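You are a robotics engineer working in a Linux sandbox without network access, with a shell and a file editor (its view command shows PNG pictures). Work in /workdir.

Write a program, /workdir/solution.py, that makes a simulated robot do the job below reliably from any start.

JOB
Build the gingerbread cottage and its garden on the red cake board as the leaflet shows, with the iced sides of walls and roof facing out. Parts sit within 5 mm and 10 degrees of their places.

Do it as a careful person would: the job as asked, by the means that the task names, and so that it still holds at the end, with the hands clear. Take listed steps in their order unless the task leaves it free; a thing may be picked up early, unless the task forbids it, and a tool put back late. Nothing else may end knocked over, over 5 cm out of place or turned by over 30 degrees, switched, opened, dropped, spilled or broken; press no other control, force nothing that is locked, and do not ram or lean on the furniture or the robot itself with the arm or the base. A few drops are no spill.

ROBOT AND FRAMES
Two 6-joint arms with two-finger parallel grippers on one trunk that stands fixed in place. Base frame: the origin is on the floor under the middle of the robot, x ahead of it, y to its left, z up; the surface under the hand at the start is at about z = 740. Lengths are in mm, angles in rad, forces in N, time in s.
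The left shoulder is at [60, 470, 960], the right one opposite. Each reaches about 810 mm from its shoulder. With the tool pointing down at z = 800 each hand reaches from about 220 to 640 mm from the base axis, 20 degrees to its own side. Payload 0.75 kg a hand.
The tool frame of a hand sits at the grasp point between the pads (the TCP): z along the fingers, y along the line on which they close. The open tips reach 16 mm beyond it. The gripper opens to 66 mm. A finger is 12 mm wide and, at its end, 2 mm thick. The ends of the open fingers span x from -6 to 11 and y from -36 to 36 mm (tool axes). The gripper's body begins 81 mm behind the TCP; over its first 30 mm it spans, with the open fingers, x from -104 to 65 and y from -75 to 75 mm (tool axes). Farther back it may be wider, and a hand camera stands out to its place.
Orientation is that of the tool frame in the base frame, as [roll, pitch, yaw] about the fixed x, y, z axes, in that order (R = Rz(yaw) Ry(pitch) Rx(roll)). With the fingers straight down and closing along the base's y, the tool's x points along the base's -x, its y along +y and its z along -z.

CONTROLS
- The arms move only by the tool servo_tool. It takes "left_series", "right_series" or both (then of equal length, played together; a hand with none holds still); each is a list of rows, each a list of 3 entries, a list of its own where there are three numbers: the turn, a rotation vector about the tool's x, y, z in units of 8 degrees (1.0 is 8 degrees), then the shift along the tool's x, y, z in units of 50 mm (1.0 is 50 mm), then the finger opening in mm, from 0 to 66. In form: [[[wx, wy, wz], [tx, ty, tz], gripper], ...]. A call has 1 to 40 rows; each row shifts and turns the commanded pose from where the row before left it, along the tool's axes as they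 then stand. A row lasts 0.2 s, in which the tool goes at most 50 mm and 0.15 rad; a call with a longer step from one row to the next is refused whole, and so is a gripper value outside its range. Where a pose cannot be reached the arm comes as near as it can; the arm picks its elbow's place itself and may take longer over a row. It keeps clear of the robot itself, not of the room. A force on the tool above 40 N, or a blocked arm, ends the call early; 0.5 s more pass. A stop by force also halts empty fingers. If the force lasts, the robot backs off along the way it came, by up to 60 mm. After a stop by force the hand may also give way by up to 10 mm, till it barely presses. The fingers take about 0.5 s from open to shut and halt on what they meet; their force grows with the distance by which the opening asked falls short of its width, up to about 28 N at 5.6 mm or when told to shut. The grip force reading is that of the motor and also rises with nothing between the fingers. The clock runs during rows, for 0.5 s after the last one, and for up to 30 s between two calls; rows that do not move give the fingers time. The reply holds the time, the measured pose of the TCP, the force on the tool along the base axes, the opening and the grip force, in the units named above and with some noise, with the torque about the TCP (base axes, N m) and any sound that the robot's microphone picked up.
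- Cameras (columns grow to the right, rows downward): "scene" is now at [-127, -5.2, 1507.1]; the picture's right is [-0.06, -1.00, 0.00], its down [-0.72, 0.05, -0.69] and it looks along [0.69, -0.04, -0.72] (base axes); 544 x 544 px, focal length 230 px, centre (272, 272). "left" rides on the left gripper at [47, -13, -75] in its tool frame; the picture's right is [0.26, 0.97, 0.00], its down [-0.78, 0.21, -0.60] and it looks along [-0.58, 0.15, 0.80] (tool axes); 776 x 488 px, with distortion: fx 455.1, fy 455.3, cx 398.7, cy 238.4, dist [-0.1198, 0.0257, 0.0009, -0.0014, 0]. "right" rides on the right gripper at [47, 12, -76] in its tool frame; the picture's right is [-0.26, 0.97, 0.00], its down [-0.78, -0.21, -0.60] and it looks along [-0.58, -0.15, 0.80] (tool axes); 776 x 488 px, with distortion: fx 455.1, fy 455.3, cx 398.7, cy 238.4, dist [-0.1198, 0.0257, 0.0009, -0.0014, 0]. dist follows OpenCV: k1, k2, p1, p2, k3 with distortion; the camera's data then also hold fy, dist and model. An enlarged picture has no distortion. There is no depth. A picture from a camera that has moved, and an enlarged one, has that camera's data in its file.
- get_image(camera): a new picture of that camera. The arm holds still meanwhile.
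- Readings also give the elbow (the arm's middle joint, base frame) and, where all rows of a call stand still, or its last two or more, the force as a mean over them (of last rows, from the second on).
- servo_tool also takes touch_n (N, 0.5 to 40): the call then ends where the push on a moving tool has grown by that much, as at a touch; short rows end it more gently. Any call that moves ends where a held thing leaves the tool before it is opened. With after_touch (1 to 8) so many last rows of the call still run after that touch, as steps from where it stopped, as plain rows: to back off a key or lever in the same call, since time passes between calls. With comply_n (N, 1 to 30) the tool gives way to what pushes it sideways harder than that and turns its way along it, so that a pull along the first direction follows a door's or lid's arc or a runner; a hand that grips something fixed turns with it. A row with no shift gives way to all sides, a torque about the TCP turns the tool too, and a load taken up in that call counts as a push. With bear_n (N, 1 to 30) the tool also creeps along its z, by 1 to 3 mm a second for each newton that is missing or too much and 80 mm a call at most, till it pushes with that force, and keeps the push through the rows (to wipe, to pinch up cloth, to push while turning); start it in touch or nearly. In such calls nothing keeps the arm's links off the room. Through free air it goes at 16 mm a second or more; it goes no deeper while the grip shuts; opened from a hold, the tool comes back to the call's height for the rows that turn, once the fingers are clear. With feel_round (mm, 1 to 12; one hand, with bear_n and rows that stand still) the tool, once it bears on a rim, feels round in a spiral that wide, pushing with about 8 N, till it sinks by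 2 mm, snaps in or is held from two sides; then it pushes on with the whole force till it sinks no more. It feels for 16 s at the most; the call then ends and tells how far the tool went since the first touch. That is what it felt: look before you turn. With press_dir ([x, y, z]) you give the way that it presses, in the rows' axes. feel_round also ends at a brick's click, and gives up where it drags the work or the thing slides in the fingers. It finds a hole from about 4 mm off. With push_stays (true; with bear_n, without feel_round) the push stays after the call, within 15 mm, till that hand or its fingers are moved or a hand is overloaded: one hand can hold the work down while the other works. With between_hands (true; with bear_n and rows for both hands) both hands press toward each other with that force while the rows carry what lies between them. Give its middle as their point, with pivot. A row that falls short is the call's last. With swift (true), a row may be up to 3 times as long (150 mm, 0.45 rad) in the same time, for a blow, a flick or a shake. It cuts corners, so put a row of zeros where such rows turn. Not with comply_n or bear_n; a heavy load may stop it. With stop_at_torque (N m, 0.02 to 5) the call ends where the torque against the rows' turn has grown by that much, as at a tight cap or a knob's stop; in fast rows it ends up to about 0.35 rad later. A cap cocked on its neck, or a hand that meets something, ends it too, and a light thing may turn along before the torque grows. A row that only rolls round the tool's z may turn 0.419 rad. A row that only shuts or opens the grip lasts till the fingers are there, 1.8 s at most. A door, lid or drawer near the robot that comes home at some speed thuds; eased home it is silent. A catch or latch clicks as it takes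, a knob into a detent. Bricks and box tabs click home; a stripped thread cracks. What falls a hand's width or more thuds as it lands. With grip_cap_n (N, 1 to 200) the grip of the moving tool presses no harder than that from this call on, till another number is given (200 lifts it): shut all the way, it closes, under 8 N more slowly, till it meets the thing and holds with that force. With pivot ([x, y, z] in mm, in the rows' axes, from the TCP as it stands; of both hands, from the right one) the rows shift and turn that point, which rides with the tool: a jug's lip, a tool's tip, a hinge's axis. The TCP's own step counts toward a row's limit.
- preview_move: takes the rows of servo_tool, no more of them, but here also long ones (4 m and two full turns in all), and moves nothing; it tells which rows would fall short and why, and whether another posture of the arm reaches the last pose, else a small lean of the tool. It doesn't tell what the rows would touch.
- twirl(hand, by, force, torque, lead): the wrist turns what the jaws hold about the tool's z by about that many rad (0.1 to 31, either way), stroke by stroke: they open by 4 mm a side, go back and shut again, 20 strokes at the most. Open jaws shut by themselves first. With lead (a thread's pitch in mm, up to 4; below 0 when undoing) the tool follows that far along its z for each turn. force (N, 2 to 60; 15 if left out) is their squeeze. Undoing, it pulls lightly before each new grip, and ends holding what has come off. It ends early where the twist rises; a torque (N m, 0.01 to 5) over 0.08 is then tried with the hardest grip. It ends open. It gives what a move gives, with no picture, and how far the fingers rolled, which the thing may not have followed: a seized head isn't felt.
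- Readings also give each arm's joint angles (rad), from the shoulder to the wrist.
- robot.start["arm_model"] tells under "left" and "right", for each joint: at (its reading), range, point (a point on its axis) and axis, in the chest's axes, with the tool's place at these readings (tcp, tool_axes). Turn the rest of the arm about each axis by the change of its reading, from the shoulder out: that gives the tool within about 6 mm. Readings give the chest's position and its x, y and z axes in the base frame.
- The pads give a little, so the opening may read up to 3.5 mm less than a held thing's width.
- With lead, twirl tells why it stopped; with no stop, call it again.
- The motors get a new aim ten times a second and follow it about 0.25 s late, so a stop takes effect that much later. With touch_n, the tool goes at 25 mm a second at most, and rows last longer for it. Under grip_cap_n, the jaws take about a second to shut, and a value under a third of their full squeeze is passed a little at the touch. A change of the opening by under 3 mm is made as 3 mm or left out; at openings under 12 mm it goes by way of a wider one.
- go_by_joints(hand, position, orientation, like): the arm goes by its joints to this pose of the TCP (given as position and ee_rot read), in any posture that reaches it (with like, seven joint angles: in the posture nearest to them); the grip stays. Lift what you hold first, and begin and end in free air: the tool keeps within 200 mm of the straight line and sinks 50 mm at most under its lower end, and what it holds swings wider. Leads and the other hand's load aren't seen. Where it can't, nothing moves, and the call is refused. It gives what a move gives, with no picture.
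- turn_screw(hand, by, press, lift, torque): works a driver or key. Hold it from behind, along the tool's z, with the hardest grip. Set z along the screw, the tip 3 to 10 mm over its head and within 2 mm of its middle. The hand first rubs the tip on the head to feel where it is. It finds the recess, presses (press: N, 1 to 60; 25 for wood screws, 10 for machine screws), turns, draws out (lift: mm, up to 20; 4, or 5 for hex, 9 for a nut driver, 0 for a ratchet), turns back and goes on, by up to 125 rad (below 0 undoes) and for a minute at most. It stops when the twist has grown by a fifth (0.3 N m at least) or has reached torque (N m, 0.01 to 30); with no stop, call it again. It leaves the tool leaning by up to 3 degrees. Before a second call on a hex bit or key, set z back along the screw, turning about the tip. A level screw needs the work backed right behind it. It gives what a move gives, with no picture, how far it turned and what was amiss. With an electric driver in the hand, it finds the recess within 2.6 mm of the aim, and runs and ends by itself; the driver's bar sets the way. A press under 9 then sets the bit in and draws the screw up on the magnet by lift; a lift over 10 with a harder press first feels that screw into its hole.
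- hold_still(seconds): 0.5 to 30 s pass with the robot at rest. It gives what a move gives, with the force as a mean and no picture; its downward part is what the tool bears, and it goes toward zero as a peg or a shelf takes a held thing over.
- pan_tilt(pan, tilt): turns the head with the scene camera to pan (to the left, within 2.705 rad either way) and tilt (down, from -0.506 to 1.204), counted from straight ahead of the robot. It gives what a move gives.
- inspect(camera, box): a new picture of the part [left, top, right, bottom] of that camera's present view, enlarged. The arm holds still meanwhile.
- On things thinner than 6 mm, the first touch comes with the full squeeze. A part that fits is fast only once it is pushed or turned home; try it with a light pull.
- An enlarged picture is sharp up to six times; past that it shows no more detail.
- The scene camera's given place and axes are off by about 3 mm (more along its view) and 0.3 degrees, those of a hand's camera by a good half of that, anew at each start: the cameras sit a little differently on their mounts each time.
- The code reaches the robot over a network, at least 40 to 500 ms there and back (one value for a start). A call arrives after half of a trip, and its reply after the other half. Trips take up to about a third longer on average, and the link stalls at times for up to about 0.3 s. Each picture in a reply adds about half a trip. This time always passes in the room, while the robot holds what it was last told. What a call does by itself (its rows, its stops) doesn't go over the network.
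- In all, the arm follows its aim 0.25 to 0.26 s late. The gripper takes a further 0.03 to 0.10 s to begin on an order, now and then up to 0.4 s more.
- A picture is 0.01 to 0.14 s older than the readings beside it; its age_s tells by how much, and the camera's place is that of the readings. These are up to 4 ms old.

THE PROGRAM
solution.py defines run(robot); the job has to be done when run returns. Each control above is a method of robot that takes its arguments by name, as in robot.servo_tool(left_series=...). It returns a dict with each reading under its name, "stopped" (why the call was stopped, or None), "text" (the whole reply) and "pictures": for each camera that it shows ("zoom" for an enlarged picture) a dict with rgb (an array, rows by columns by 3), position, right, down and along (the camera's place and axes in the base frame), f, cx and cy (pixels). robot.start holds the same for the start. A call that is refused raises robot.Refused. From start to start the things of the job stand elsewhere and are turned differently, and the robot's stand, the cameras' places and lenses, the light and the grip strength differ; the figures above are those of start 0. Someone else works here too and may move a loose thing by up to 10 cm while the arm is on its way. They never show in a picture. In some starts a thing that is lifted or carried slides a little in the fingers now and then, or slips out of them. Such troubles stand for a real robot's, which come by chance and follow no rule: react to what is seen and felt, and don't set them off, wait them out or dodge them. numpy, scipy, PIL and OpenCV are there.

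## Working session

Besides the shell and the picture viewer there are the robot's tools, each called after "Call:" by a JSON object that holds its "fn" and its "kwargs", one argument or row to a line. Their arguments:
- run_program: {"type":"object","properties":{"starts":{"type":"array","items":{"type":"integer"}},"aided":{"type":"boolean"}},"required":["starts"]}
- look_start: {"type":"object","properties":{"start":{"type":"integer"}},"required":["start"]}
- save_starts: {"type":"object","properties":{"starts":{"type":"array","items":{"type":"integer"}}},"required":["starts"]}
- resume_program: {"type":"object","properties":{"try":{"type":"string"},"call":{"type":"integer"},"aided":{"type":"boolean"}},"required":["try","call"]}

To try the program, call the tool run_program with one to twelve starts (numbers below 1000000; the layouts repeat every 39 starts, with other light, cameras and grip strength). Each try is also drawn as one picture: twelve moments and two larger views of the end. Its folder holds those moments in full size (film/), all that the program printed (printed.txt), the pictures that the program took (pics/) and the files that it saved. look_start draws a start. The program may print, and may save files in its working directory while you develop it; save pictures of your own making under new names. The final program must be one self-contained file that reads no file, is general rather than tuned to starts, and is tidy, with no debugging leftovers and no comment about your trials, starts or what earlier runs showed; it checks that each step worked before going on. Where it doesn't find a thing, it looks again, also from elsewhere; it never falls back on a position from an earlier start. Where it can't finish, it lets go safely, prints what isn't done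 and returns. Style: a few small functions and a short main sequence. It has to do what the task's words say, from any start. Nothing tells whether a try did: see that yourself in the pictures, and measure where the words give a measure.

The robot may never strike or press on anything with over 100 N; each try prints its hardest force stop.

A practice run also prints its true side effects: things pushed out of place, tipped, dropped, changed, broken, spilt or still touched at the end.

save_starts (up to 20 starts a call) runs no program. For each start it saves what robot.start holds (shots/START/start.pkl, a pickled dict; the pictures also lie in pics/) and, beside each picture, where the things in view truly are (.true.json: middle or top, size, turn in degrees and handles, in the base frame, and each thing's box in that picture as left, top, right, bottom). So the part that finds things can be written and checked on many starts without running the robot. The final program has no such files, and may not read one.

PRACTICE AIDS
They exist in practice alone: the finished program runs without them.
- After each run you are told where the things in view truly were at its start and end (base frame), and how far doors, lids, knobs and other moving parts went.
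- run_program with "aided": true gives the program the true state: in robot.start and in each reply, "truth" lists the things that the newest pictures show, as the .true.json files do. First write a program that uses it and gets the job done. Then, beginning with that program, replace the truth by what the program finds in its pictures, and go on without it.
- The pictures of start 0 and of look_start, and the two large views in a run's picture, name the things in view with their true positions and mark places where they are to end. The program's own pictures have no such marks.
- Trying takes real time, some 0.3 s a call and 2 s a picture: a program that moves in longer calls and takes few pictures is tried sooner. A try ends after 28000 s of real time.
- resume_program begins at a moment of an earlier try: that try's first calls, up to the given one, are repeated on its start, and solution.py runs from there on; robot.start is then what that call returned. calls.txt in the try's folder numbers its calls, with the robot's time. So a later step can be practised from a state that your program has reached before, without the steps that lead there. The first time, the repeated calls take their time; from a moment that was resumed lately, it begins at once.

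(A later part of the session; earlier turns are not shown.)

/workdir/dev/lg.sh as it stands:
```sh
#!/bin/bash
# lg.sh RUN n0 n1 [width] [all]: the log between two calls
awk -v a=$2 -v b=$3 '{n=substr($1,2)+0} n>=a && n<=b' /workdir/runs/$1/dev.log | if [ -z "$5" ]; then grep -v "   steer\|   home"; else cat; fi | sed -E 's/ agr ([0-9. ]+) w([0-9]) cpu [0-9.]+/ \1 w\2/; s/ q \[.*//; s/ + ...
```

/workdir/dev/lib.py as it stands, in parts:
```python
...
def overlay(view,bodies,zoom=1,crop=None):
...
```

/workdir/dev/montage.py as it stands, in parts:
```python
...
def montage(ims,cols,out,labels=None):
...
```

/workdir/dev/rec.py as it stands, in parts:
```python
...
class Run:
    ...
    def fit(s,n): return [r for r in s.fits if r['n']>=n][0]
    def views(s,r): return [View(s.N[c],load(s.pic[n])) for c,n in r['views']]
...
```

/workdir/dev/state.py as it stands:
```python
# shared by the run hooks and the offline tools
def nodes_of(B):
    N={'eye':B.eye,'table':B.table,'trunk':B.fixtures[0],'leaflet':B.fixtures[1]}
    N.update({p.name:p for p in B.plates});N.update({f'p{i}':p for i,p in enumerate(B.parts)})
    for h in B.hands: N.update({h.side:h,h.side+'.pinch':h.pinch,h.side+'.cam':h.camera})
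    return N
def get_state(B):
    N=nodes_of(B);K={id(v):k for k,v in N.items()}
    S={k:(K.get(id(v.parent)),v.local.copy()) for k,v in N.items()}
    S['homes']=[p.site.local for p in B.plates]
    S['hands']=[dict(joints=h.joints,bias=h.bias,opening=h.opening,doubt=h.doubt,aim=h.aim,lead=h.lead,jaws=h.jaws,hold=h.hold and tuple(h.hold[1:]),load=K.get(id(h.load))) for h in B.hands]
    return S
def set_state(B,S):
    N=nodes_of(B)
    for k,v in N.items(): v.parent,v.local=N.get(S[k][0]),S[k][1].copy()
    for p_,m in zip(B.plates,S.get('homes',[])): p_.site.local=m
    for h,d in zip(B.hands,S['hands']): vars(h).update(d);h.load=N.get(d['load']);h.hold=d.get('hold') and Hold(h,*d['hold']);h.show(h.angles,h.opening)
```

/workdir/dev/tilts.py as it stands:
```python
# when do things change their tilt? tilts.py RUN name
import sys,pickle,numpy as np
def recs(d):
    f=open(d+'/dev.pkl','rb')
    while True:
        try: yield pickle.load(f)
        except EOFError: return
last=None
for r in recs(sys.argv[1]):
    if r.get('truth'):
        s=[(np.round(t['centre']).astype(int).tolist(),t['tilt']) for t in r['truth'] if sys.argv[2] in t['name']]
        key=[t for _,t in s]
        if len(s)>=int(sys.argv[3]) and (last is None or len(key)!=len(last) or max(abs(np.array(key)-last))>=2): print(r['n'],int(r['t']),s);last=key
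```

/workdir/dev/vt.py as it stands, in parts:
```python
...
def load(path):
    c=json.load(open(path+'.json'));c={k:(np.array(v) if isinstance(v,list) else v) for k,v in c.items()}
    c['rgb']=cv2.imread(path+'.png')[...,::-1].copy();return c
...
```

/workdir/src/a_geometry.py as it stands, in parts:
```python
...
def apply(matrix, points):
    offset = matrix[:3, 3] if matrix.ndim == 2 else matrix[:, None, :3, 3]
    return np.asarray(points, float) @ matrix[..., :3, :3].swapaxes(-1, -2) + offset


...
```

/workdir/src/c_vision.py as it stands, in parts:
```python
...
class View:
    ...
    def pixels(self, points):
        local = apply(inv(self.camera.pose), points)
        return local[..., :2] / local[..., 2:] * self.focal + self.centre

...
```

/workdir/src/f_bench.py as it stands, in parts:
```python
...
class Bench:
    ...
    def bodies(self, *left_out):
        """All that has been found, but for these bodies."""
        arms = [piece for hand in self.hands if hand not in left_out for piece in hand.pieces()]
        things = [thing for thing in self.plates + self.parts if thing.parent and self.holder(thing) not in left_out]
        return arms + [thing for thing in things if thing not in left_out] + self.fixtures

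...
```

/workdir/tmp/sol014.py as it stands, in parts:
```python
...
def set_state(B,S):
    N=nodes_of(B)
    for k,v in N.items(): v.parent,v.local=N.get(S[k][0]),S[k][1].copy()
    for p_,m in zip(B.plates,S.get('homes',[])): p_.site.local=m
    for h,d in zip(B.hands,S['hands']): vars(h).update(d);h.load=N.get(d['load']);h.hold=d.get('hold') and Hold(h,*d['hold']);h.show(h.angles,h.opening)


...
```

View /workdir/tmp/a.png

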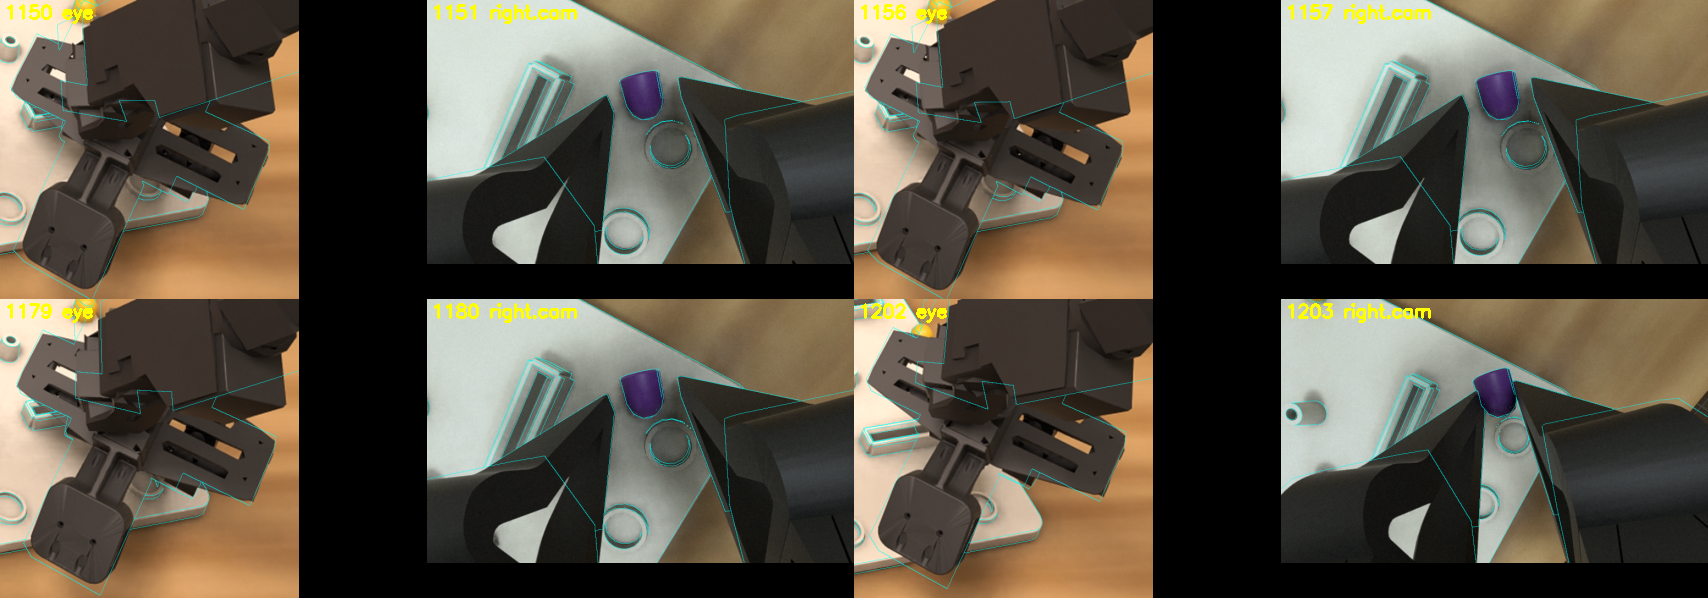

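```bash
cd /workdir && grep -E "^\[[0-9]+ [0-9]+s\] (=====|plan|SETBACK [a-z]+_|identify|pick_up|ease_in|let_go|relaxed)" runs/020_start3/dev.log | awk '{n=substr($1,2)+0} n>=930' | sed -E 's/ +/ /g' | cut -c1-150 | head -50; python dev/tilts.py runs/020_start3 lollipop 2 | tail -12
```

```text
[946 1499s] let_go right
[952 1505s] plan lollipop right cost 0.8 pad [ 0. 0. 52.5] w 21 cpu 3.4
[953 1516s] pick_up lollipop
[983 1550s] SETBACK pick_up stopped in row 1 (right hand): the force on the tool passed its limit at 40 N (the readings are from after the stop); the 
[984 1550s] plan lollipop right cost 1.5 pad [ 0. -0. 52.5] w 21 cpu 3.3
[984 1550s] pick_up lollipop
[1007 1581s] plan lollipop right cost 0.3 pad [ 1.4 0.6 51.5] w 21 cpu 0.1
[1007 1581s] ease_in lollipop right site
[1034 1615s] let_go right
[1040 1620s] ===== 11 lollipop 206s [-1.3 0.1 0.2 -0.4 0.9 -6. ]
[1041 1620s] plan lollipop right cost 0.8 pad [-0. 0. 52.5] w 21 cpu 3.2
[1042 1632s] pick_up lollipop
[1059 1660s] plan lollipop right cost 0.0 pad [-0.3 0. 53.2] w 21 cpu 0.1
[1059 1660s] ease_in lollipop right site
[1112 1713s] let_go right
[1117 1718s] SETBACK ease_in the lollipop is not where it was thought to be
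[1124 1734s] ===== 12 lollipop 114s [-0.2 -6.3 -2. 5.1 1.1 -9.5]
[1125 1734s] plan fence right cost 1.2 pad [ 0.5 -0. 24.3] w 6 cpu 4.8
[1125 1734s] pick_up fence
[1142 1763s] plan fence right cost 0.1 pad [-0. -0.1 21.1] w 6 cpu 0.0
[1142 1763s] ease_in fence right site
[1162 1788s] let_go right
[1168 1795s] ===== 13 fence 61s [ 1.3 0.1 -1.6 0.4 -3.3 0.5]
[1169 1795s] plan fence right cost 1.2 pad [ 0.5 -0. 24.3] w 6 cpu 4.1
[1170 1805s] pick_up fence
[1189 1833s] plan fence right cost 0.0 pad [-2.1 -0.2 22.8] w 6 cpu 0.0
[1189 1833s] ease_in fence right site
[1210 1862s] let_go right
[1216 1868s] ===== 14 fence 74s [ 1.6 0.2 -1. -0.6 -2.5 -0.6]
[1223 1882s] plan purple gumdrop right cost 0.6 pad [ 0. -0. 11.5] w 17.5 cpu 4.5
[1223 1882s] pick_up purple gumdrop
[1228 1896s] SETBACK pick_up the purple gumdrop is not where it was thought to be
[1238 1909s] identify purple gumdrop False at [ 392.5 -245.2 759.4] tilt 10 on tray cpu 3.8 est-true [ 8.5 65.8 -2.6] tilt 0 gumdrop
[1243 1926s] identify purple gumdrop True at [ 381.8 -315. 762.3] tilt 2 on tray cpu 5.2 est-true [-2.2 -4. 0.3] tilt 0 gumdrop
[1243 1926s] plan purple gumdrop right cost 0.6 pad [-0. -0. 11.5] w 17.5 cpu 4.9
[1243 1926s] pick_up purple gumdrop
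[1259 1965s] plan purple gumdrop right cost 0.6 pad [ 1.1 0.5 10. ] w 17.5 cpu 0.1
[1259 1965s] ease_in purple gumdrop right site
[1279 1994s] let_go right
[1285 2000s] ===== 15 purple gumdrop 132s [ 0.3 0.1 0. -5.2 1.7 2.4]
[1286 2000s] plan purple gumdrop right cost 0.6 pad [-0. 0. 11.5] w 17.5 cpu 6.1
[1287 2014s] pick_up purple gumdrop
[1301 2033s] plan purple gumdrop right cost 0.4 pad [-0. 0.3 11.6] w 17.5 cpu 0.1
[1301 2033s] ease_in purple gumdrop right site
[1308 2058s] SETBACK ease_in the purple gumdrop is not where it was thought to be
[1317 2077s] identify purple gumdrop True at [ 384.9 -121.3 789.9] tilt 143 on pinch cpu 14.2 est-true [-37.1 -15.3 16.9] tilt 0 sugar door
[1366 2147s] let_go right
4 7 [([458, -283, 759], 81), ([334, -370, 757], 106)]
926 1482 [([458, -283, 759], 81), ([370, -368, 787], 82)]
942 1495 [([458, -283, 759], 81), ([372, -365, 760], 80)]
1012 1596 [([459, -283, 759], 81), ([390, 17, 829], 3)]
1016 1599 [([459, -283, 759], 81), ([403, 12, 813], 1)]
1064 1673 [([396, -175, 831], 2), ([401, 9, 783], 0)]
1069 1677 [([402, -175, 811], 4), ([401, 9, 783], 0)]
1081 1687 [([402, -176, 804], 6), ([401, 9, 783], 0)]
1093 1697 [([401, -174, 803], 9), ([401, 9, 783], 0)]
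1104 1705 [([401, -173, 803], 11), ([401, 9, 783], 0)]
1117 1718 [([428, -181, 759], 81), ([401, 9, 783], 0)]
```

```bash
cd /workdir && dev/lg.sh 020_start3 1059 1124 200 all | grep -v "plate\|fit board\|fit rack\|fit tray" | sed -E 's/left \[[^]]*\] right \[[^]]*\] right.pinch/pinch/' | head -70; python dev/rec.py 020_start3 post 5 0.6 1112 1116 1123 | tail -3
```

```text
1059 fit lollipop sup 0.84 0.94 0.73 w1 moved [-0.2 0.1 0.1 -2.2 0.6 0.2] right [0.2 -0.1 0.8 -0.1 -0.2 0. ] right.pinch [-0.3 -0.2 0.7 -1.9 0.5 1.1] est-true [-2.2 -3.3 -0.8] tilt 81
1059 plan lollipop right cost 0.0 pad [-0.3 0. 53.2] w 21 cpu 0.1
1059 ease_in lollipop right site
1060 travel right to [387.8 -178.1 858.1] z [6. -4. -7.] left [0.1 -0.5 -1. -0.3 0.2 -0.2]
1061 travel left to [465.3 -41.4 1006. ] z [2. -9. -5.] left [3.6 2.5 -1. 0.6 -0.2 -0.2]
1064 fit lollipop sup 0.73 0.90 0.77 0.88 w1 moved [-3. 5.9 3.6 -2. 1.1 -0. ] pinch [0.3 0.3 -0.2 -2. 0.1 -3.7] est-true [-2.
1065 steer right [5.2 -1.7 -20.6 2.4 -1.3 -0. ] left [-1. -0.6 0.4 -0.1 -0.1 -0.1] calls 1
1066 home right left [-0.1 -0.3 0.6 -0.1 -0.3 0.2] calls 2
1069 fit lollipop sup 0.71 0.85 0.77 0.88 w1 moved [-0.4 -0.1 -0.2 -0.4 1.6 -0.1] pinch [-0. 0.1 -0.2 -1.1 -0.9 -0.9] est-true 
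1069 misfit h 13.5 max 13.5 aside 1.5
1070 steer right [-1. -1.9 -6.1 0.6 -1.3 -0. ] left [1.7 0.3 0.4 0.1 0. 0.2] calls 1
1073 home right left [0.1 -0.7 -0.1 -0.1 0.3 -0.1] calls 4
1076 fit lollipop sup 0.70 0.86 0.75 0.88 w1 moved [-0.3 -0.7 0.1 -2. 0.5 -0.6] pinch [0.1 0.2 0.1 -1.8 0.9 -0.9] est-true [-4.1 -5
1076 misfit h 6.7 max 6.8 aside 2.5
1078 home right left [0.6 0.8 1.3 -1. 0.4 -0.5] calls 2
1081 fit lollipop sup 0.71 0.85 0.75 0.87 w1 moved [-0.2 -0.9 0. -1.8 0.4 -0.3] pinch [0.1 0.1 0. -1.2 0.9 -0.9] est-true [-3.8 -6.7
1081 misfit h 6.6 max 6.6 aside 1.5
1084 home right left [-0.3 -0.1 1. -1.6 0.2 -1.4] calls 3
1087 fit lollipop sup 0.71 0.85 0.75 0.87 w1 moved [0.6 -1. 0.2 -2.4 -0.4 2.3] pinch [0.1 0.1 0.2 0.7 1.5 -2.9] est-true [-3.9 -8
1087 misfit h 6.1 max 6.2 aside 2.8
1090 home right left [0. -0. 0.8 -1.9 0.6 -1. ] calls 3
1093 fit lollipop sup 0.72 0.85 0.75 0.86 w1 moved [-1.3 -0.9 -0.7 -0.8 1.6 2.4] pinch [0. 0.1 0. 0.5 -0.8 -3. ] est-true [-4.3
1093 misfit h 4.9 max 5.0 aside 2.3
1095 home right left [-0.1 -0.2 0.4 -1.4 1. -1.7] calls 2
1098 fit lollipop sup 0.69 0.82 0.75 0.85 w1 moved [1.2 -0. 1.1 -1.1 -1.6 2.1] pinch [0.2 -0. -0. 1.7 1.3 -1.3] est-true [-3.7 
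1098 misfit h 7.0 max 7.0 aside 2.3
1101 home right left [-0.4 0.5 0.1 -1.5 -0.4 -1. ] calls 3
1104 fit lollipop sup 0.72 0.81 0.74 0.86 w1 moved [0.3 -0.2 -0.9 -0.5 -0.3 3. ] pinch [-0.1 -0. 0.3 1.9 0.1 -2.4] est-true [-3.7 -9
1104 misfit h 4.8 max 4.8 aside 0.5
1104 misfit h 4.8 max 4.8 aside 0.5
1108 fit lollipop sup 0.73 0.84 0.73 0.87 w1 moved [-0.1 1.1 0.1 2.4 0.4 2.5] pinch [-0. -0.1 -0.4 2.4 -2.4 -0.6] est-true [-4. -7.5
1108 misfit h 9.7 max 9.7 aside 2.2
1108 misfit h 9.7 max 9.7 aside 2.2
1109 steer right [1.7 -1.4 -10.7 0.4 -0.2 -0. ] left [0.5 1.4 1.7 0.1 -0.2 0.2] calls 1
1112 fit lollipop sup 0.85 0.81 0.75 0.84 w1 moved [0.1 0.3 -0.4 0.5 -0.4 3.4] pinch [-0. -0.1 0.2 2.7 -0.7 -2.1] est-true [-3.5 -
1112 misfit h 0.3 max 0.3 aside 2.4
1112 let_go right
1114 steer right [-30.8 20.9 40.5 -0. -0. 0. ] left [-1.1 -2.5 -2.4 -0.6 0.3 -0.3] calls 1
1117 fit lollipop sup 0.24 0.80 0.70 0.80 w1 moved [1.5 0.7 -2.2 -2.5 1.8 1.7] left [0.3 0.1 0. 0. -0.1 -0. ] right [-0.4 0.9 1.4 0. 0.1 -0. ] est-true [-29. -1.3 22.6] tilt 81
1117 SETBACK ease_in the lollipop is not where it was thought to be
1117 SETBACK the lollipop is not where it was thought to be
1118 fit lollipop sup 0.00 0.79 w1 moved [-0.4 -0.2 0. -0. -0. -0. ] est-true [-29.3 -1.5 22.6] tilt 81
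1119 travel left to [300. 470. 1010.] z [-0. -0. -10.] left [-1.9 -7.8 -1.4 -1.6 0.1 -0.5]
1120 travel right to [300. -470. 1010.] z [-0. -0. -10.] left [1.9 2.9 3.8 0.4 -1.1 0.8]
1124 fit lollipop sup 0.38 0.83 w1 moved [-2.5 -8.7 -0.1 7.1 -0.5 0. ] est-true [-31.8 -10.1 22.6] tilt 81
1124 ===== 12 lollipop 114s [-0.2 -6.3 -2. 5.1 1.1 -9.5]
```

View /workdir/tmp/a.png

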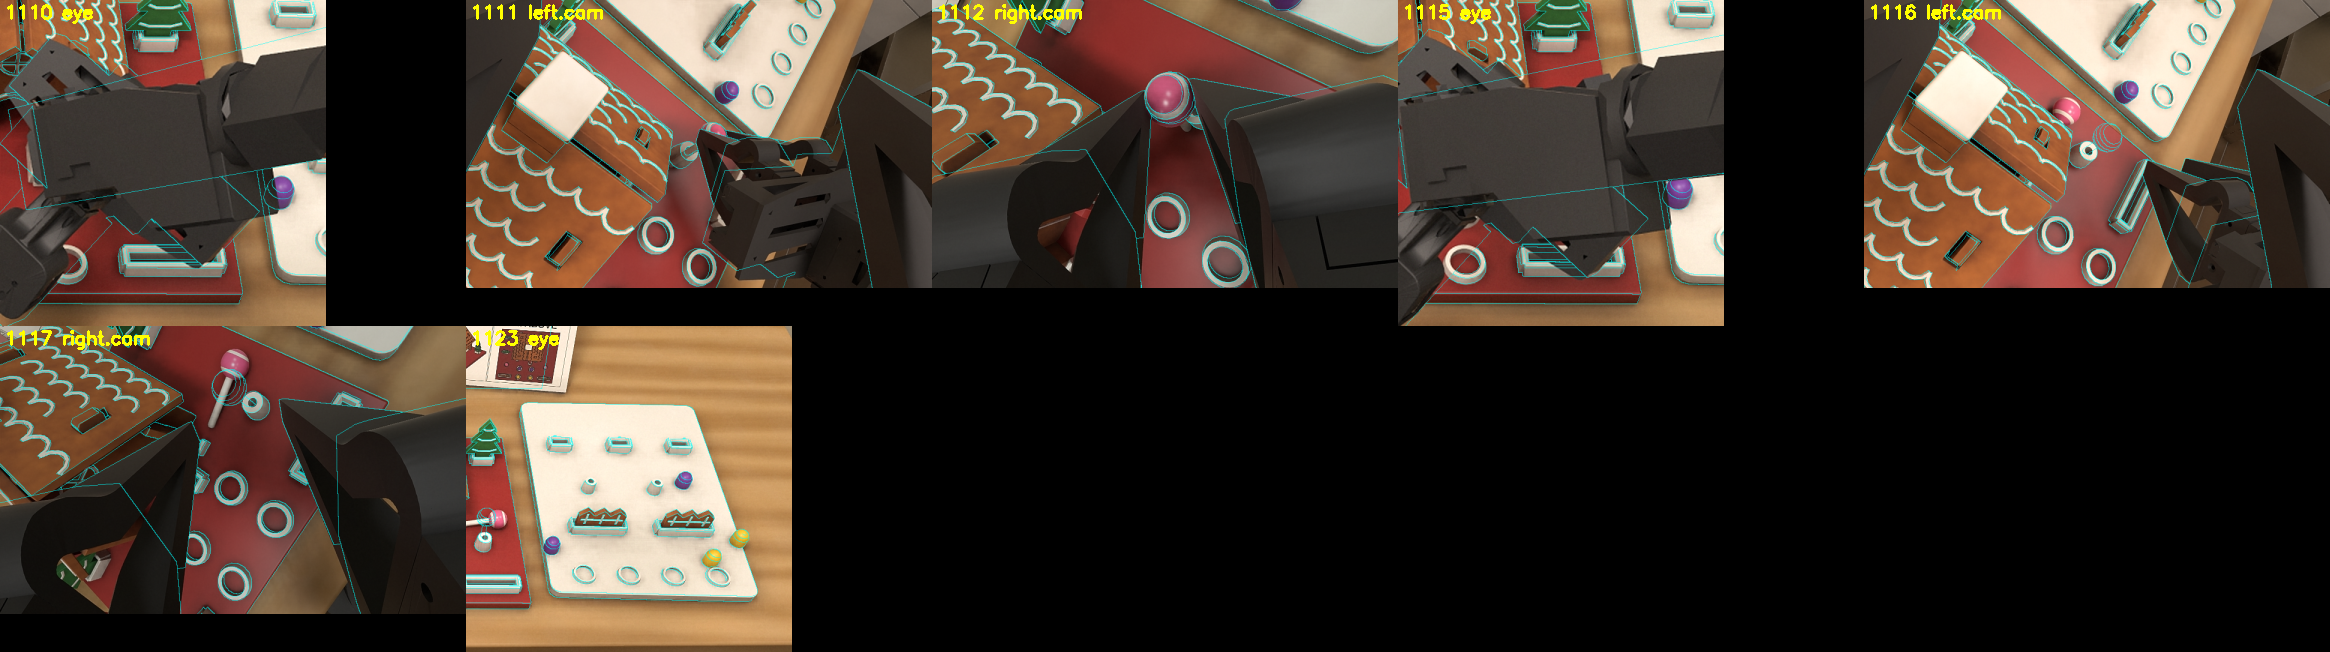

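```bash
cd /workdir && for s in 0 29 21 26 5 3 10 24 16 25; do grep -n "SETBACK [a-z]*_[a-z]* the .* not where\|SETBACK the .* not to be found" runs/020_start$s/dev.log | cut -d: -f1 | while read l; do echo -n "$s: "; sed -n "${l}p" runs/020_start$s/dev.log | cut -c1-58 | tr '\n' ' '; head -n $l runs/020_start$s/dev.log | grep "   fit \(door\|purple\|lolli\|yellow\)" | tail -1 | sed -E 's/ +/ /g; s/cpu.*est-true/e-t/' | cut -c1-110; done; done
```

```text
0: [1253 1984s] SETBACK ease_in the purple gumdrop is not whe [1252 1979s] fit purple gumdrop sup 0.33 agr 0.82 0.70 0.59 w1 e-t [ 3.4 -0.3 -2.3] tilt 8
29: [574 1091s] SETBACK ease_in the door is not where it was t [573 1085s] fit door sup 0.29 agr 0.81 0.64 0.73 w1 e-t [ 5.7 -4. 3.2] tilt 1
29: [1478 2556s] SETBACK ease_in the purple gumdrop is not whe [1477 2550s] fit purple gumdrop sup 0.33 agr 0.79 0.65 0.54 w3 e-t [-33.7 47.5 1.4] tilt 0
29: [1486 2563s] SETBACK the purple gumdrop is not to be found [1482 2556s] fit purple gumdrop sup 0.21 agr 0.78 0.54 w1 e-t [-29.8 41.5 22.2] tilt 0
29: [1494 2585s] SETBACK the purple gumdrop is not to be found [1490 2563s] fit purple gumdrop sup 0.19 agr 0.78 0.52 w1 e-t [-52.2 24.3 -7.2] tilt 2
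29: [1503 2614s] SETBACK the purple gumdrop is not to be found [1498 2585s] fit purple gumdrop sup 0.16 agr 0.78 0.51 w1 e-t [-51.7 24.8 -6. ] tilt 2
29: [1684 3066s] SETBACK ease_in the purple gumdrop is not whe [1683 3061s] fit purple gumdrop sup 0.30 agr 0.76 0.65 0.69 w1 e-t [-32.2 36.2 23.9] tilt 0
29: [1697 3092s] SETBACK ease_in the purple gumdrop is not whe [1696 3087s] fit purple gumdrop sup 0.33 agr 0.75 0.69 0.62 w1 e-t [-30.8 44.3 7.9] tilt 0
21: [331 547s] SETBACK ease_in the door is not where it was th [330 542s] fit door sup 0.24 agr 0.79 0.76 0.73 w1 e-t [-3.4 2.4 0.2] tilt 2
21: [522 839s] SETBACK pick_up the chimney is not where it was [364 594s] fit door sup 0.55 agr 0.82 w1 e-t [-4.2 2.3 0.8] tilt 0
21: [526 844s] SETBACK pick_up the chimney is not where it was [364 594s] fit door sup 0.55 agr 0.82 w1 e-t [-4.2 2.3 0.8] tilt 0
21: [530 848s] SETBACK pick_up the chimney is not where it was [364 594s] fit door sup 0.55 agr 0.82 w1 e-t [-4.2 2.3 0.8] tilt 0
21: [534 853s] SETBACK pick_up the chimney is not where it was [364 594s] fit door sup 0.55 agr 0.82 w1 e-t [-4.2 2.3 0.8] tilt 0
21: [538 857s] SETBACK pick_up the chimney is not where it was [364 594s] fit door sup 0.55 agr 0.82 w1 e-t [-4.2 2.3 0.8] tilt 0
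21: [542 862s] SETBACK pick_up the chimney is not where it was [364 594s] fit door sup 0.55 agr 0.82 w1 e-t [-4.2 2.3 0.8] tilt 0
21: [546 867s] SETBACK pick_up the chimney is not where it was [364 594s] fit door sup 0.55 agr 0.82 w1 e-t [-4.2 2.3 0.8] tilt 0
21: [550 871s] SETBACK pick_up the chimney is not where it was [364 594s] fit door sup 0.55 agr 0.82 w1 e-t [-4.2 2.3 0.8] tilt 0
21: [554 875s] SETBACK pick_up the chimney is not where it was [364 594s] fit door sup 0.55 agr 0.82 w1 e-t [-4.2 2.3 0.8] tilt 0
21: [558 880s] SETBACK pick_up the chimney is not where it was [364 594s] fit door sup 0.55 agr 0.82 w1 e-t [-4.2 2.3 0.8] tilt 0
21: [562 884s] SETBACK pick_up the chimney is not where it was [364 594s] fit door sup 0.55 agr 0.82 w1 e-t [-4.2 2.3 0.8] tilt 0
26: [381 638s] SETBACK ease_in the door is not where it was th [380 633s] fit door sup 0.28 agr 0.83 0.61 0.71 w1 e-t [-2.1 1.1 -0.6] tilt 1
26: [409 672s] SETBACK ease_in the door is not where it was th [408 668s] fit door sup 0.32 agr 0.80 0.59 0.71 w1 e-t [-1.8 1. -2.1] tilt 3
26: [445 715s] SETBACK ease_in the door is not where it was th [444 710s] fit door sup 0.25 agr 0.91 0.66 0.67 w1 e-t [-2. 1.5 0.7] tilt 0
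5: [1319 2265s] SETBACK ease_in the purple gumdrop is not whe [1318 2260s] fit purple gumdrop sup 0.31 agr 0.87 0.73 0.61 w1 e-t [-6.1 -5.1 0.5] tilt 3
5: [1327 2273s] SETBACK the purple gumdrop is not to be found [1323 2265s] fit purple gumdrop sup 0.17 agr 0.87 0.67 w1 e-t [-6.1 -5.9 -0.6] tilt 3
5: [1380 2360s] SETBACK ease_in the purple gumdrop is not whe [1379 2354s] fit purple gumdrop sup 0.27 agr 0.82 0.73 0.56 w1 e-t [-6.6 -5.6 0.4] tilt 7
5: [1583 2828s] SETBACK ease_in the purple gumdrop is not whe [1582 2823s] fit purple gumdrop sup 0.25 agr 0.87 0.76 0.72 w1 e-t [-6.6 -5.3 0.1] tilt 4
5: [1592 2845s] SETBACK the purple gumdrop is not to be found [1587 2828s] fit purple gumdrop sup 0.31 agr 0.87 0.71 w1 e-t [-6.4 -5.8 -0.2] tilt 3
5: [1600 2866s] SETBACK the purple gumdrop is not to be found [1596 2845s] fit purple gumdrop sup 0.25 agr 0.87 0.66 w1 e-t [-5.2 -5.8 -1.1] tilt 3
5: [1608 2884s] SETBACK the purple gumdrop is not to be found [1604 2866s] fit purple gumdrop sup 0.20 agr 0.87 0.65 w1 e-t [-6.3 -6.1 -1.8] tilt 3
5: [1616 2903s] SETBACK the purple gumdrop is not to be found [1612 2884s] fit purple gumdrop sup 0.17 agr 0.87 0.65 w1 e-t [-6. -6.5 -3.1] tilt 3
3: [1117 1718s] SETBACK ease_in the lollipop is not where it  [1117 1718s] fit lollipop sup 0.24 agr 0.80 0.70 0.80 w1 e-t [-29. -1.3 22.6] tilt 81
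3: [1228 1896s] SETBACK pick_up the purple gumdrop is not whe [1227 1893s] fit purple gumdrop sup 0.00 agr 0.79 0.78 w1 e-t [ 8.2 48. 0.1] tilt 0
3: [1308 2058s] SETBACK ease_in the purple gumdrop is not whe [1307 2054s] fit purple gumdrop sup 0.31 agr 0.83 0.70 0.61 w1 e-t [-42.5 -9.7 23.7] tilt 0
10: [402 623s] SETBACK ease_in the door is not where it was th [401 619s] fit door sup 0.30 agr 0.80 0.71 0.70 w1 e-t [ 6. 4.1 -0.8] tilt 2
24: [77 224s] SETBACK the lollipop is not to be found [19 29s] fit door sup 0.81 agr 0.84 w1 e-t [-5.4 4.1 0. ] tilt 0
24: [1444 2508s] SETBACK ease_in the purple gumdrop is not whe [1443 2503s] fit purple gumdrop sup 0.26 agr 0.89 0.69 0.54 w1 e-t [-7.3 3.3 -4.7] tilt 3
24: [1453 2530s] SETBACK ease_in the purple gumdrop is not whe [1452 2525s] fit purple gumdrop sup 0.30 agr 0.90 0.71 0.56 w1 e-t [-4.7 4. 0.4] tilt 2
16: [1331 1783s] SETBACK the purple gumdrop is not to be found [1327 1772s] fit purple gumdrop sup 0.26 agr 0.85 0.63 w1 e-t [-18.7 -62.5 11.3] tilt 0
```

```bash
cd /workdir && cat > dev/multi.py <<'EOF'
# multi.py mode half cols RUN:n ... : crops round the subject of fits from several runs
import sys;sys.path.insert(0,'/workdir/dev')
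from rec import *
mode,half,cols=sys.argv[1],float(sys.argv[2]),int(sys.argv[3]);ims=[];labs=[];Rs={}
for a in sys.argv[4:]:
    run,n=a.split(':');R=Rs.get(run) or Rs.setdefault(run,Run(run));r=R.fit(int(n));set_state(R.B,r['pre' if mode=='pre' else 'post']);body=R.N[r['subject']]
    for v,(c,k) in zip(R.views(r),r['views']):
        im=v.rgb[...,::-1].copy() if mode=='raw' else overlay(v,R.B.bodies());px=v.pixels(body.centre);h=half*v.focal/apply(inv(v.camera.pose),body.centre)[2];s=130/h
        ims.append(cv2.warpAffine(im,np.array([[s,0,130-s*px[0]],[0,s,130-s*px[1]]]),(260,260),flags=cv2.INTER_CUBIC));labs.append(f'{run[4:]} {k} {c}')
montage(ims,cols,'/workdir/tmp/a.png',labs)
EOF
python dev/multi.py post 40 6 020_start0:1252 020_start29:1477 020_start5:1318 020_start3:1307 020_start24:1443 020_start29:573 020_start26:380 020_start10:401
```

```text
(no output)
```

View /workdir/tmp/a.png

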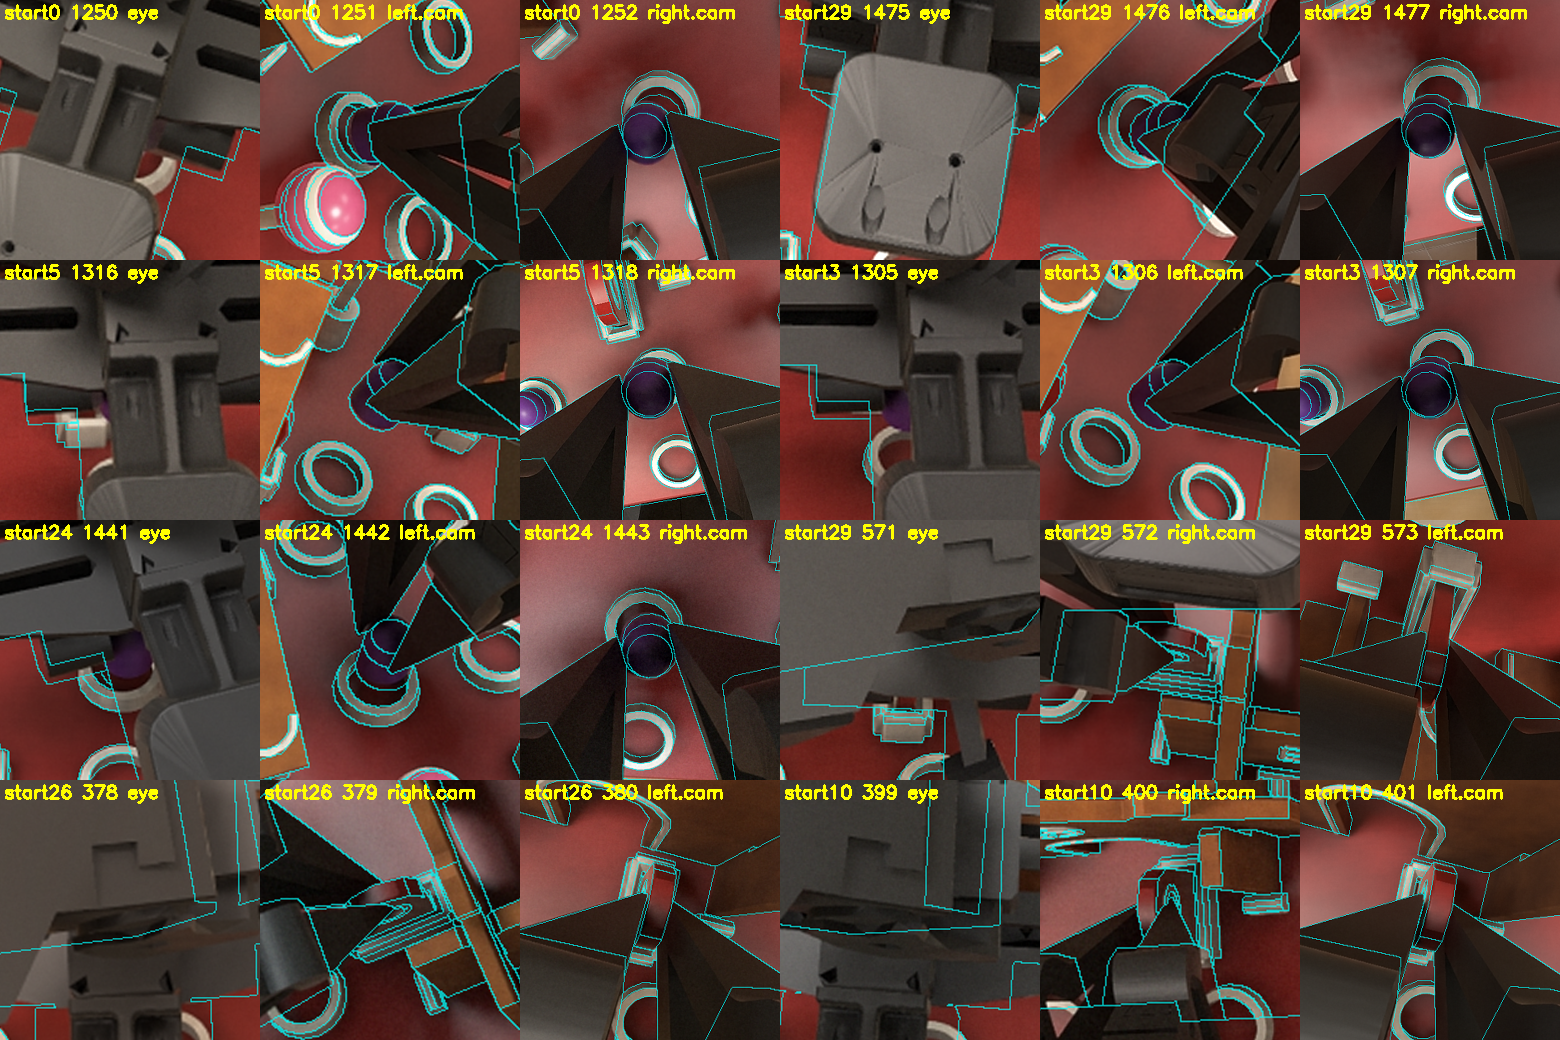

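```bash
cd /workdir && cat > dev/ends.py <<'EOF'
# ends.py RUNPREFIX: last known true tilt/height of the things on the board
import sys,glob,pickle,numpy as np
def recs(d):
    f=open(d+'/dev.pkl','rb')
    while True:
        try: yield pickle.load(f)
        except EOFError: return
for d in sorted(glob.glob('/workdir/runs/'+sys.argv[1]+'*')):
    T=[r['truth'] for r in recs(d) if r.get('truth')][-25:];seen=[]
    for tr in T[::-1]:
        for t in tr:
            if all(np.linalg.norm(np.array(t['centre'])-s['centre'])>10 for s in seen): seen.append(t)
    print(d.split('_')[-1],' '.join(f"{t['name'].split()[-1][:4] if 'tree' not in t['name'] else 'tree'}:{t['tilt']}/{t['centre'][2]:.0f}" for t in sorted(seen,key=lambda t:t['name']) if any(k in t['name'] for k in('gum','lolli','fence','tree','sugar','chim'))))
EOF
python dev/ends.py 020; dev/lg.sh 020_start0 1379 1436 150 all | grep -v "fit rack\|home" | head -40
```

```text
start0 chim:0/875 fenc:0/770 fenc:0/770 gumd:0/762 gumd:0/762 loll:4/783 loll:4/783 door:0/773 tree:0/788 tree:0/788 tree:0/788
start10 chim:0/875 fenc:0/770 fenc:0/770 gumd:0/762 loll:0/783 loll:4/783 door:0/773 tree:10/788 tree:9/788 tree:10/788
start16 chim:0/876 fenc:0/770 fenc:0/770 gumd:30/764 loll:0/783 loll:0/783 door:0/773 tree:0/788 tree:0/788 tree:0/788
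start21 chim:2/875 chim:12/892 chim:8/907 chim:100/845 chim:177/814 chim:178/769 fenc:0/770 fenc:0/770 gumd:92/749 loll:81/759 loll:81/759 door:0/773 tree:0/788 tree:0/788 tree:0/788
start24 chim:0/875 fenc:0/770 fenc:0/770 gumd:0/762 loll:0/783 loll:0/783 door:0/773 tree:0/788 tree:0/788 tree:0/788
start25 chim:0/876 fenc:0/770 fenc:0/770 gumd:26/764 loll:0/783 loll:3/783 door:0/773 tree:9/788 tree:0/788 tree:11/788
start26 chim:0/875 fenc:0/770 fenc:0/770 gumd:25/764 loll:4/783 loll:4/783 door:0/773 tree:0/788 tree:13/788 tree:12/788
start29 chim:0/875 fenc:0/770 fenc:0/770 gumd:0/762 loll:5/783 loll:3/783 door:0/773 tree:0/788 tree:0/788 tree:0/788
start3 chim:0/875 fenc:0/770 fenc:0/770 gumd:0/762 loll:81/759 loll:0/783 door:0/773 tree:0/788 tree:0/788 tree:0/788
start34 chim:0/875 fenc:0/770 fenc:0/770 gumd:0/762 gumd:0/762 loll:4/783 loll:0/783 tree:0/788 tree:11/788 tree:0/788
start5 chim:0/875 fenc:0/770 fenc:0/770 gumd:77/763 gumd:0/762 gumd:0/762 gumd:0/762 gumd:3/772 gumd:4/793 gumd:0/805 loll:3/783 loll:0/783 door:0/773 tree:0/788 tree:0/788 tree:0/788
start7 chim:0/875 fenc:0/770 fenc:0/770 gumd:0/762 loll:0/783 loll:0/783 door:0/773 tree:0/788 tree:0/788 tree:0/788
1379 drag rack
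1381 travel left to [356.8 190.7 823.3] z [0. 0. -10.] left [1.9 -2.1 7.8 0.2 -0.8 -0.5]
1384 steer left [-1.4 4.2 -43.2 0.5 1.4 0.3] left [-0.2 -4.8 -3.7 -0. -0.3 -0.4] calls 1
1389 steer left [-0.4 -0.1 -23.6 -0.6 -0.2 -0.2] left [0.9 -0.3 1.5 0.3 0.1 0.2] calls 1
1396 shut left 18.9
1397 steer left [0. 0. 6. 0. 0. -0.] left [-0.6 0.4 -5.7 0.2 0.2 -0.1] calls 1
1398 steer left [0.6 -0.4 5.7 -0.2 -0.2 0.1] left [-1.5 1.6 -5.3 0.5 0.4 -0.2] calls 1
1399 steer left [1.5 -1.6 5.3 -0.5 -0.4 0.2] left [-1.2 1.1 0.5 0.3 0.3 -0. ] calls 1
1400 steer left [21.3 -0.8 -0.5 -0.3 -0.3 0. ] left [-8.4 -0.6 -1.3 0.3 0.9 0.1] calls 1
1401 steer left [28.5 0.9 1.3 -0.4 -0.8 -0.1] left [-0.1 0.2 -1.3 -0.1 0.3 0.1] calls 1
1402 steer left [20.2 0.1 1.3 0.1 -0.3 -0. ] left [-1.1 1.4 -0.6 0.2 -0. -0. ] calls 1
1403 steer left [21.2 -1. 0.7 -0.2 0. 0. ] left [-13.5 -1.9 -1.6 1. 1.9 -0.8] calls 1
1404 !! ['stopped in row 8 (left hand): the force on the tool passed its limit at 40 N (the readings are from after the stop); the commanded pose is n
1404 let_go left
1406 steer left [3.5 -1.6 54.9 -0. -0. -0. ] left [-0.1 1.2 -2.6 -0.1 -0.4 0.3] calls 1
1406 SETBACK drag stopped in row 8 (left hand): the force on the tool passed its limit at 40 N (the readings are from after the stop); the commanded p
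1407 travel left to [300. 470. 1010.] z [-0. -0. -10.] left [-0.9 -1.6 1.8 -0.9 -0.4 0.1]
1408 drag rack
1409 travel left to [372.9 187.5 822.8] z [0. 0. -10.] left [1.2 1.1 0.5 0.7 -0.5 -0.3]
1412 steer left [-1.1 -0.3 -33. -0.8 1.7 0.4] left [-1. -2.9 -1. 0.1 -0.1 -0.2] calls 1
1417 steer left [0.2 0.6 -20.5 -0.7 0.4 -0.2] left [0.5 1.3 -0.3 0.3 0.2 -0.1] calls 1
1422 shut left 18.7
1423 steer left [0. 0. 6. 0. 0. 0.] left [-0.6 0.5 -4.2 0.2 0.1 -0.2] calls 1
1424 steer left [0.6 -0.5 4.2 -0.2 -0.1 0.2] left [-0.6 1.1 -1.9 0.3 0.1 -0.2] calls 1
1425 steer left [0.6 -1.1 1.9 -0.3 -0.1 0.2] left [0.3 -0.7 1.5 -0.3 -0.1 0.2] calls 1
1426 steer left [17.4 1.1 -1.5 0.2 0.1 0.6] left [-10.1 -1.5 -0.9 0.4 0.7 -0.9] calls 1
1427 steer left [27.7 1.8 0.9 -0.5 -0.6 1.7] left [-0.7 -1.4 0.1 -0.1 -0. -0.1] calls 1
1428 steer left [18.4 1.8 -0. -0. 0. 0.8] left [-0. -1.1 -0.9 0.1 -0. 0.1] calls 1
1429 steer left [17.7 1.4 0.9 -0.2 0. 0.7] left [0.9 1.2 -0.1 0. 0.3 -0.1] calls 1
1430 steer left [-0.9 -1.2 -5.9 -0. -0.3 0.1] left [1.2 1.2 5.8 -0.1 0.2 -0.1] calls 1
1431 let_go left
1433 steer left [0.1 0.1 55. 0. 0. -0. ] left [-2.6 1.4 -0.7 0.1 0. -0.1] calls 1
1434 travel left to [300. 470. 1010.] z [-0. -0. -10.] left [-1.6 -0.9 2.1 -1.3 -0.2 0.2]
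1436 fit board sup 0.79 0.92 w1 moved [0.2 0.1 0. -0. 0. 0.1] 
1436 drag board
```

```bash
cd /workdir && for s in 16 25 26; do echo "== $s"; python dev/tilts.py runs/020_start$s gumdrop 1 | tail -7; grep -E "===== 1[5-8]" runs/020_start$s/dev.log | sed -E 's/ +/ /g'; done; dev/lg.sh 020_start26 1203 1268 200 all | grep -v "plate\|fit board\|fit rack\|fit tray" | sed -E 's/left \[[^]]*\] right \[[^]]*\] right.pinch/pinch/' | head -50
```

```text
== 16
1438 1933 [([374, -166, 772], 7)]
1447 1939 [([372, -165, 772], 5)]
1452 1943 [([371, -164, 773], 3)]
1461 1950 [([370, -162, 774], 9)]
1465 1957 [([372, -165, 766], 20)]
1469 1961 [([374, -167, 765], 27)]
1474 1967 [([374, -168, 764], 30)]
[1396 1872s] ===== 15 purple gumdrop 216s [-0.8 -1. 3.8 2.1 -6. -0.5]
[1475 1968s] ===== 16 purple gumdrop 96s [ 0.1 -1. 2.8 0.1 0.7 -3.2]
[1531 2041s] ===== 17 yellow gumdrop 61s [-0.2 -0.2 0.6 -2.7 -0.6 1.5]
[1590 2114s] ===== 18 yellow gumdrop 72s [ 0.1 0.6 0.4 -1.6 0.7 -5.3]
== 25
1224 1851 [([421, -511, 761], 92)]
1247 1889 [([383, -110, 803], 15)]
1251 1892 [([376, -104, 780], 17)]
1256 1895 [([376, -104, 776], 19)]
1267 1903 [([378, -105, 765], 27)]
1271 1906 [([380, -105, 764], 30)]
1276 1913 [([380, -105, 764], 27)]
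[1283 1925s] ===== 15 purple gumdrop 176s [ 1.5 -0.7 2.4 2.9 0.1 -6.8]
[1357 2015s] ===== 16 purple gumdrop 90s [ 0.6 0.4 0. -5.9 -0.4 9.2]
[1465 2174s] ===== 17 yellow gumdrop 63s [ 0.3 0.5 0.2 -2.5 -1.6 7.4]
[1513 2234s] ===== 18 yellow gumdrop 60s [-0.7 -0.4 0.1 1.5 0.4 -3.4]
== 26
1227 1815 [([379, 47, 773], 12)]
1232 1819 [([381, 43, 770], 20)]
1236 1822 [([379, 44, 769], 22)]
1244 1832 [([382, 46, 765], 35)]
1252 1840 [([384, 46, 764], 37)]
1261 1849 [([381, 45, 764], 27)]
1441 2129 [([479, 46, 764], 25)]
[1268 1864s] ===== 15 purple gumdrop 271s [ 0.4 -0.6 3.6 2.5 1.6 -0.7]
[1323 1941s] ===== 16 purple gumdrop 78s [-0.1 -0.7 0.5 3.7 0.4 -1.4]
[1442 2129s] ===== 17 yellow gumdrop 71s [-0.6 0.4 0.7 -3.6 -3.9 -7.6]
[1490 2197s] ===== 18 yellow gumdrop 68s [ 0.9 0.2 0.6 -0.4 0.8 2.2]
1203 fit purple gumdrop sup 0.84 0.64 0.87 w1 moved [1.6 0.4 -3. -1.6 1.6 5.8] right [1.2 0.5 1.1 -0.1 -0.3 0.2] right.pinch [-1.8 -0.2 3.8 0.6 0. -6. ] est-true [-0.7 2.1 -5.4] tilt 92
1203 plan purple gumdrop right cost 0.5 pad [-4.1 -1.1 11.9] w 17.5 cpu 0.0
1203 ease_in purple gumdrop right site
1204 travel right to [367.6 42.4 808.1] z [8. 3. -5.] left [-1.7 -5.1 -4. -1. -0.1 0.1]
1205 travel left to [498.8 159.3 1014.1] z [1. -8. -6.] left [-4.2 -0.7 -3.7 0.8 0.5 -0.9]
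1208 fit purple gumdrop sup 0.70 0.90 0.73 0.73 w1 moved [-1.7 -1.5 -4.8 0.7 -1.6 -1.6] pinch [2.3 0.4 -4.5 0.2 -2.5 1.3] est-tru
1209 steer right [3.4 6.3 -9. 0.3 1.7 0. ] left [2.6 0.9 1.2 -0.1 -0.2 -0.2] calls 1
1211 home right left [-0.2 0.4 -3. -0.2 1.2 -0.3] calls 3
1214 fit purple gumdrop sup 0.60 0.89 0.72 0.69 w1 moved [0.1 -0.2 0.4 -0.5 -1.7 0.3] pinch [-0.1 0. 0. 0. -1.4 -1.2] est-true [-1
1214 misfit h 14.9 max 15.0 aside 0.1
1215 home right left [0.1 -0.2 1. -0.3 -0.5 -0.3] calls 1
1218 fit purple gumdrop sup 0.56 0.89 0.73 0.68 w1 moved [0.3 -0.1 -0. 0.6 -3.4 0.4] pinch [-0. 0. -0. -0.4 -3.4 -0.5] est-tru
1218 misfit h 12.3 max 13.0 aside 1.1
1220 home right left [-0.1 -0. -2.2 0.6 -2. 0.1] calls 2
1223 fit purple gumdrop sup 0.66 0.88 0.72 0.64 w1 moved [-0.1 0.4 0.5 2.4 -7.8 0.7] pinch [-0. -0. 0.3 -1.2 -8. -0.7] est-true [
1223 misfit h 7.7 max 9.3 aside 1.7
1224 home right left [0. 2.7 2.1 4.3 -7. -0.2] calls 1
1227 fit purple gumdrop sup 0.64 0.90 0.73 0.71 w1 moved [0.6 0.1 0. 0.9 -9.2 -0. ] pinch [0. 0.1 -0. 0.1 -9.1 -2.2] est-true [0.4
1227 misfit h 11.6 max 14.3 aside 3.8
1229 home right left [1.5 -0.4 -1.2 8. -8.6 0.6] calls 2
1232 fit purple gumdrop sup 0.50 0.89 0.72 0.77 w1 moved [-0.7 -0.8 0.3 1. -3.9 0.7] pinch [0.9 0.1 -0.8 -1.2 -3.6 -1.1] est-tr
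1232 misfit h 8.6 max 11.1 aside 2.4
1233 home right left [0.2 0.5 -2. 9.7 -10.5 1.4] calls 1
1236 fit purple gumdrop sup 0.56 0.88 0.72 0.78 w1 moved [-0.3 -0.1 0.3 0.9 -1.8 0.8] pinch [0.1 0. -0.2 -1.1 -1.7 -0.8] est-true
1236 misfit h 7.8 max 10.5 aside 1.5
1237 home right left [-0.2 -0.2 -2. 10.8 -11. 1.2] calls 1
1240 fit purple gumdrop sup 0.58 0.88 0.73 0.77 w1 moved [0.5 0.1 0. -0.4 -2.5 2. ] pinch [-0.2 0.1 0.1 -1. -1.6 -2.6] est-true [
1240 misfit h 7.5 max 10.2 aside 1.5
1240 misfit h 7.5 max 10.2 aside 1.5
1241 steer right [4. 3.9 -7.6 -10.8 13.1 -1.2] left [-1. 0.5 3.3 0.5 0.1 0.2] calls 1
1244 fit purple gumdrop sup 0.47 0.86 0.72 0.76 w1 moved [1.8 0.2 0.1 -1.1 -1.3 -0.1] pinch [1. -0. 0.4 1.5 -0.5 -0.8] est-true 
1244 misfit h 2.3 max 2.5 aside 1.2
1245 steer right [-0.5 -0.8 -3.4 0.6 1.2 0. ] left [1.8 1.2 2.8 -0.1 -0.4 0.1] calls 1
1248 fit purple gumdrop sup 0.47 0.86 0.72 0.76 w1 moved [-0.1 0.2 0.5 -1.1 0.4 -0.9] pinch [0.2 0.2 -0.3 1.4 0.5 0.2] est-true [-
1248 misfit h 2.4 max 2.5 aside 2.0
1249 steer right [-1.7 -1.6 -3.4 1.2 0. -0. ] left [2.6 1.1 3.6 0.4 0.2 -0.6] calls 1
1252 fit purple gumdrop sup 0.44 0.86 0.71 0.74 w1 moved [-0.6 0.1 0.1 -0.5 -0.2 -0.6] pinch [0.2 0.1 -0.3 0.7 -0.1 0.5] est-t
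1252 misfit h 2.7 max 2.7 aside 2.3
1253 steer right [-1.9 -1.3 -3.7 0.1 -0. -0. ] left [1.3 0.7 3.7 0.6 -0.4 0.1] calls 1
1256 fit purple gumdrop sup 0.59 0.87 0.73 0.76 w1 moved [0.2 -0. 0. -0.1 0.1 -1.6] pinch [-0.1 -0. -0.2 0.8 -0.1 1.4] est-true [-1
1256 misfit h 2.7 max 2.8 aside 1.6
1256 let_go right
1258 steer right [-23.7 -13. 47.9 0. 0. -0. ] left [-4.3 -2.4 -12.5 -1.2 0.8 0.2] calls 1
1261 fit purple gumdrop sup 0.87 0.88 0.75 0.79 w1 moved [-0.9 -1.2 0.8 2.1 0.8 -0. ] left [0.2 0.1 -0. -0. 0. -0. ] right [-0.3 0.8 0.4 -0.1 -0. -0. ] est-true [-0.5 1.5 1.6] tilt 27
1262 fit purple gumdrop sup 0.00 0.89 w1 moved [-0.2 -0.1 0. -0. -0. -0. ] est-true [-0.7 1.4 1.6] tilt 27
1263 travel left to [300. 470. 1010.] z [-0. -0. -10.] left [2.8 -2. 0.1 -0.7 -0.7 0.1]
1264 travel right to [300. -470. 1010.] z [-0. -0. -10.] left [2.3 1.1 0.5 0.7 -0.8 0.2]
1268 fit purple gumdrop sup 0.91 0.87 w1 moved [0.1 -0. 0. -0.1 1. 0.3] est-true [-0.7 1.3 1.7] tilt 27
1268 ===== 15 purple gumdrop 271s [0.4 -0.6 3.6 2.5 1.6 -0.7]
```

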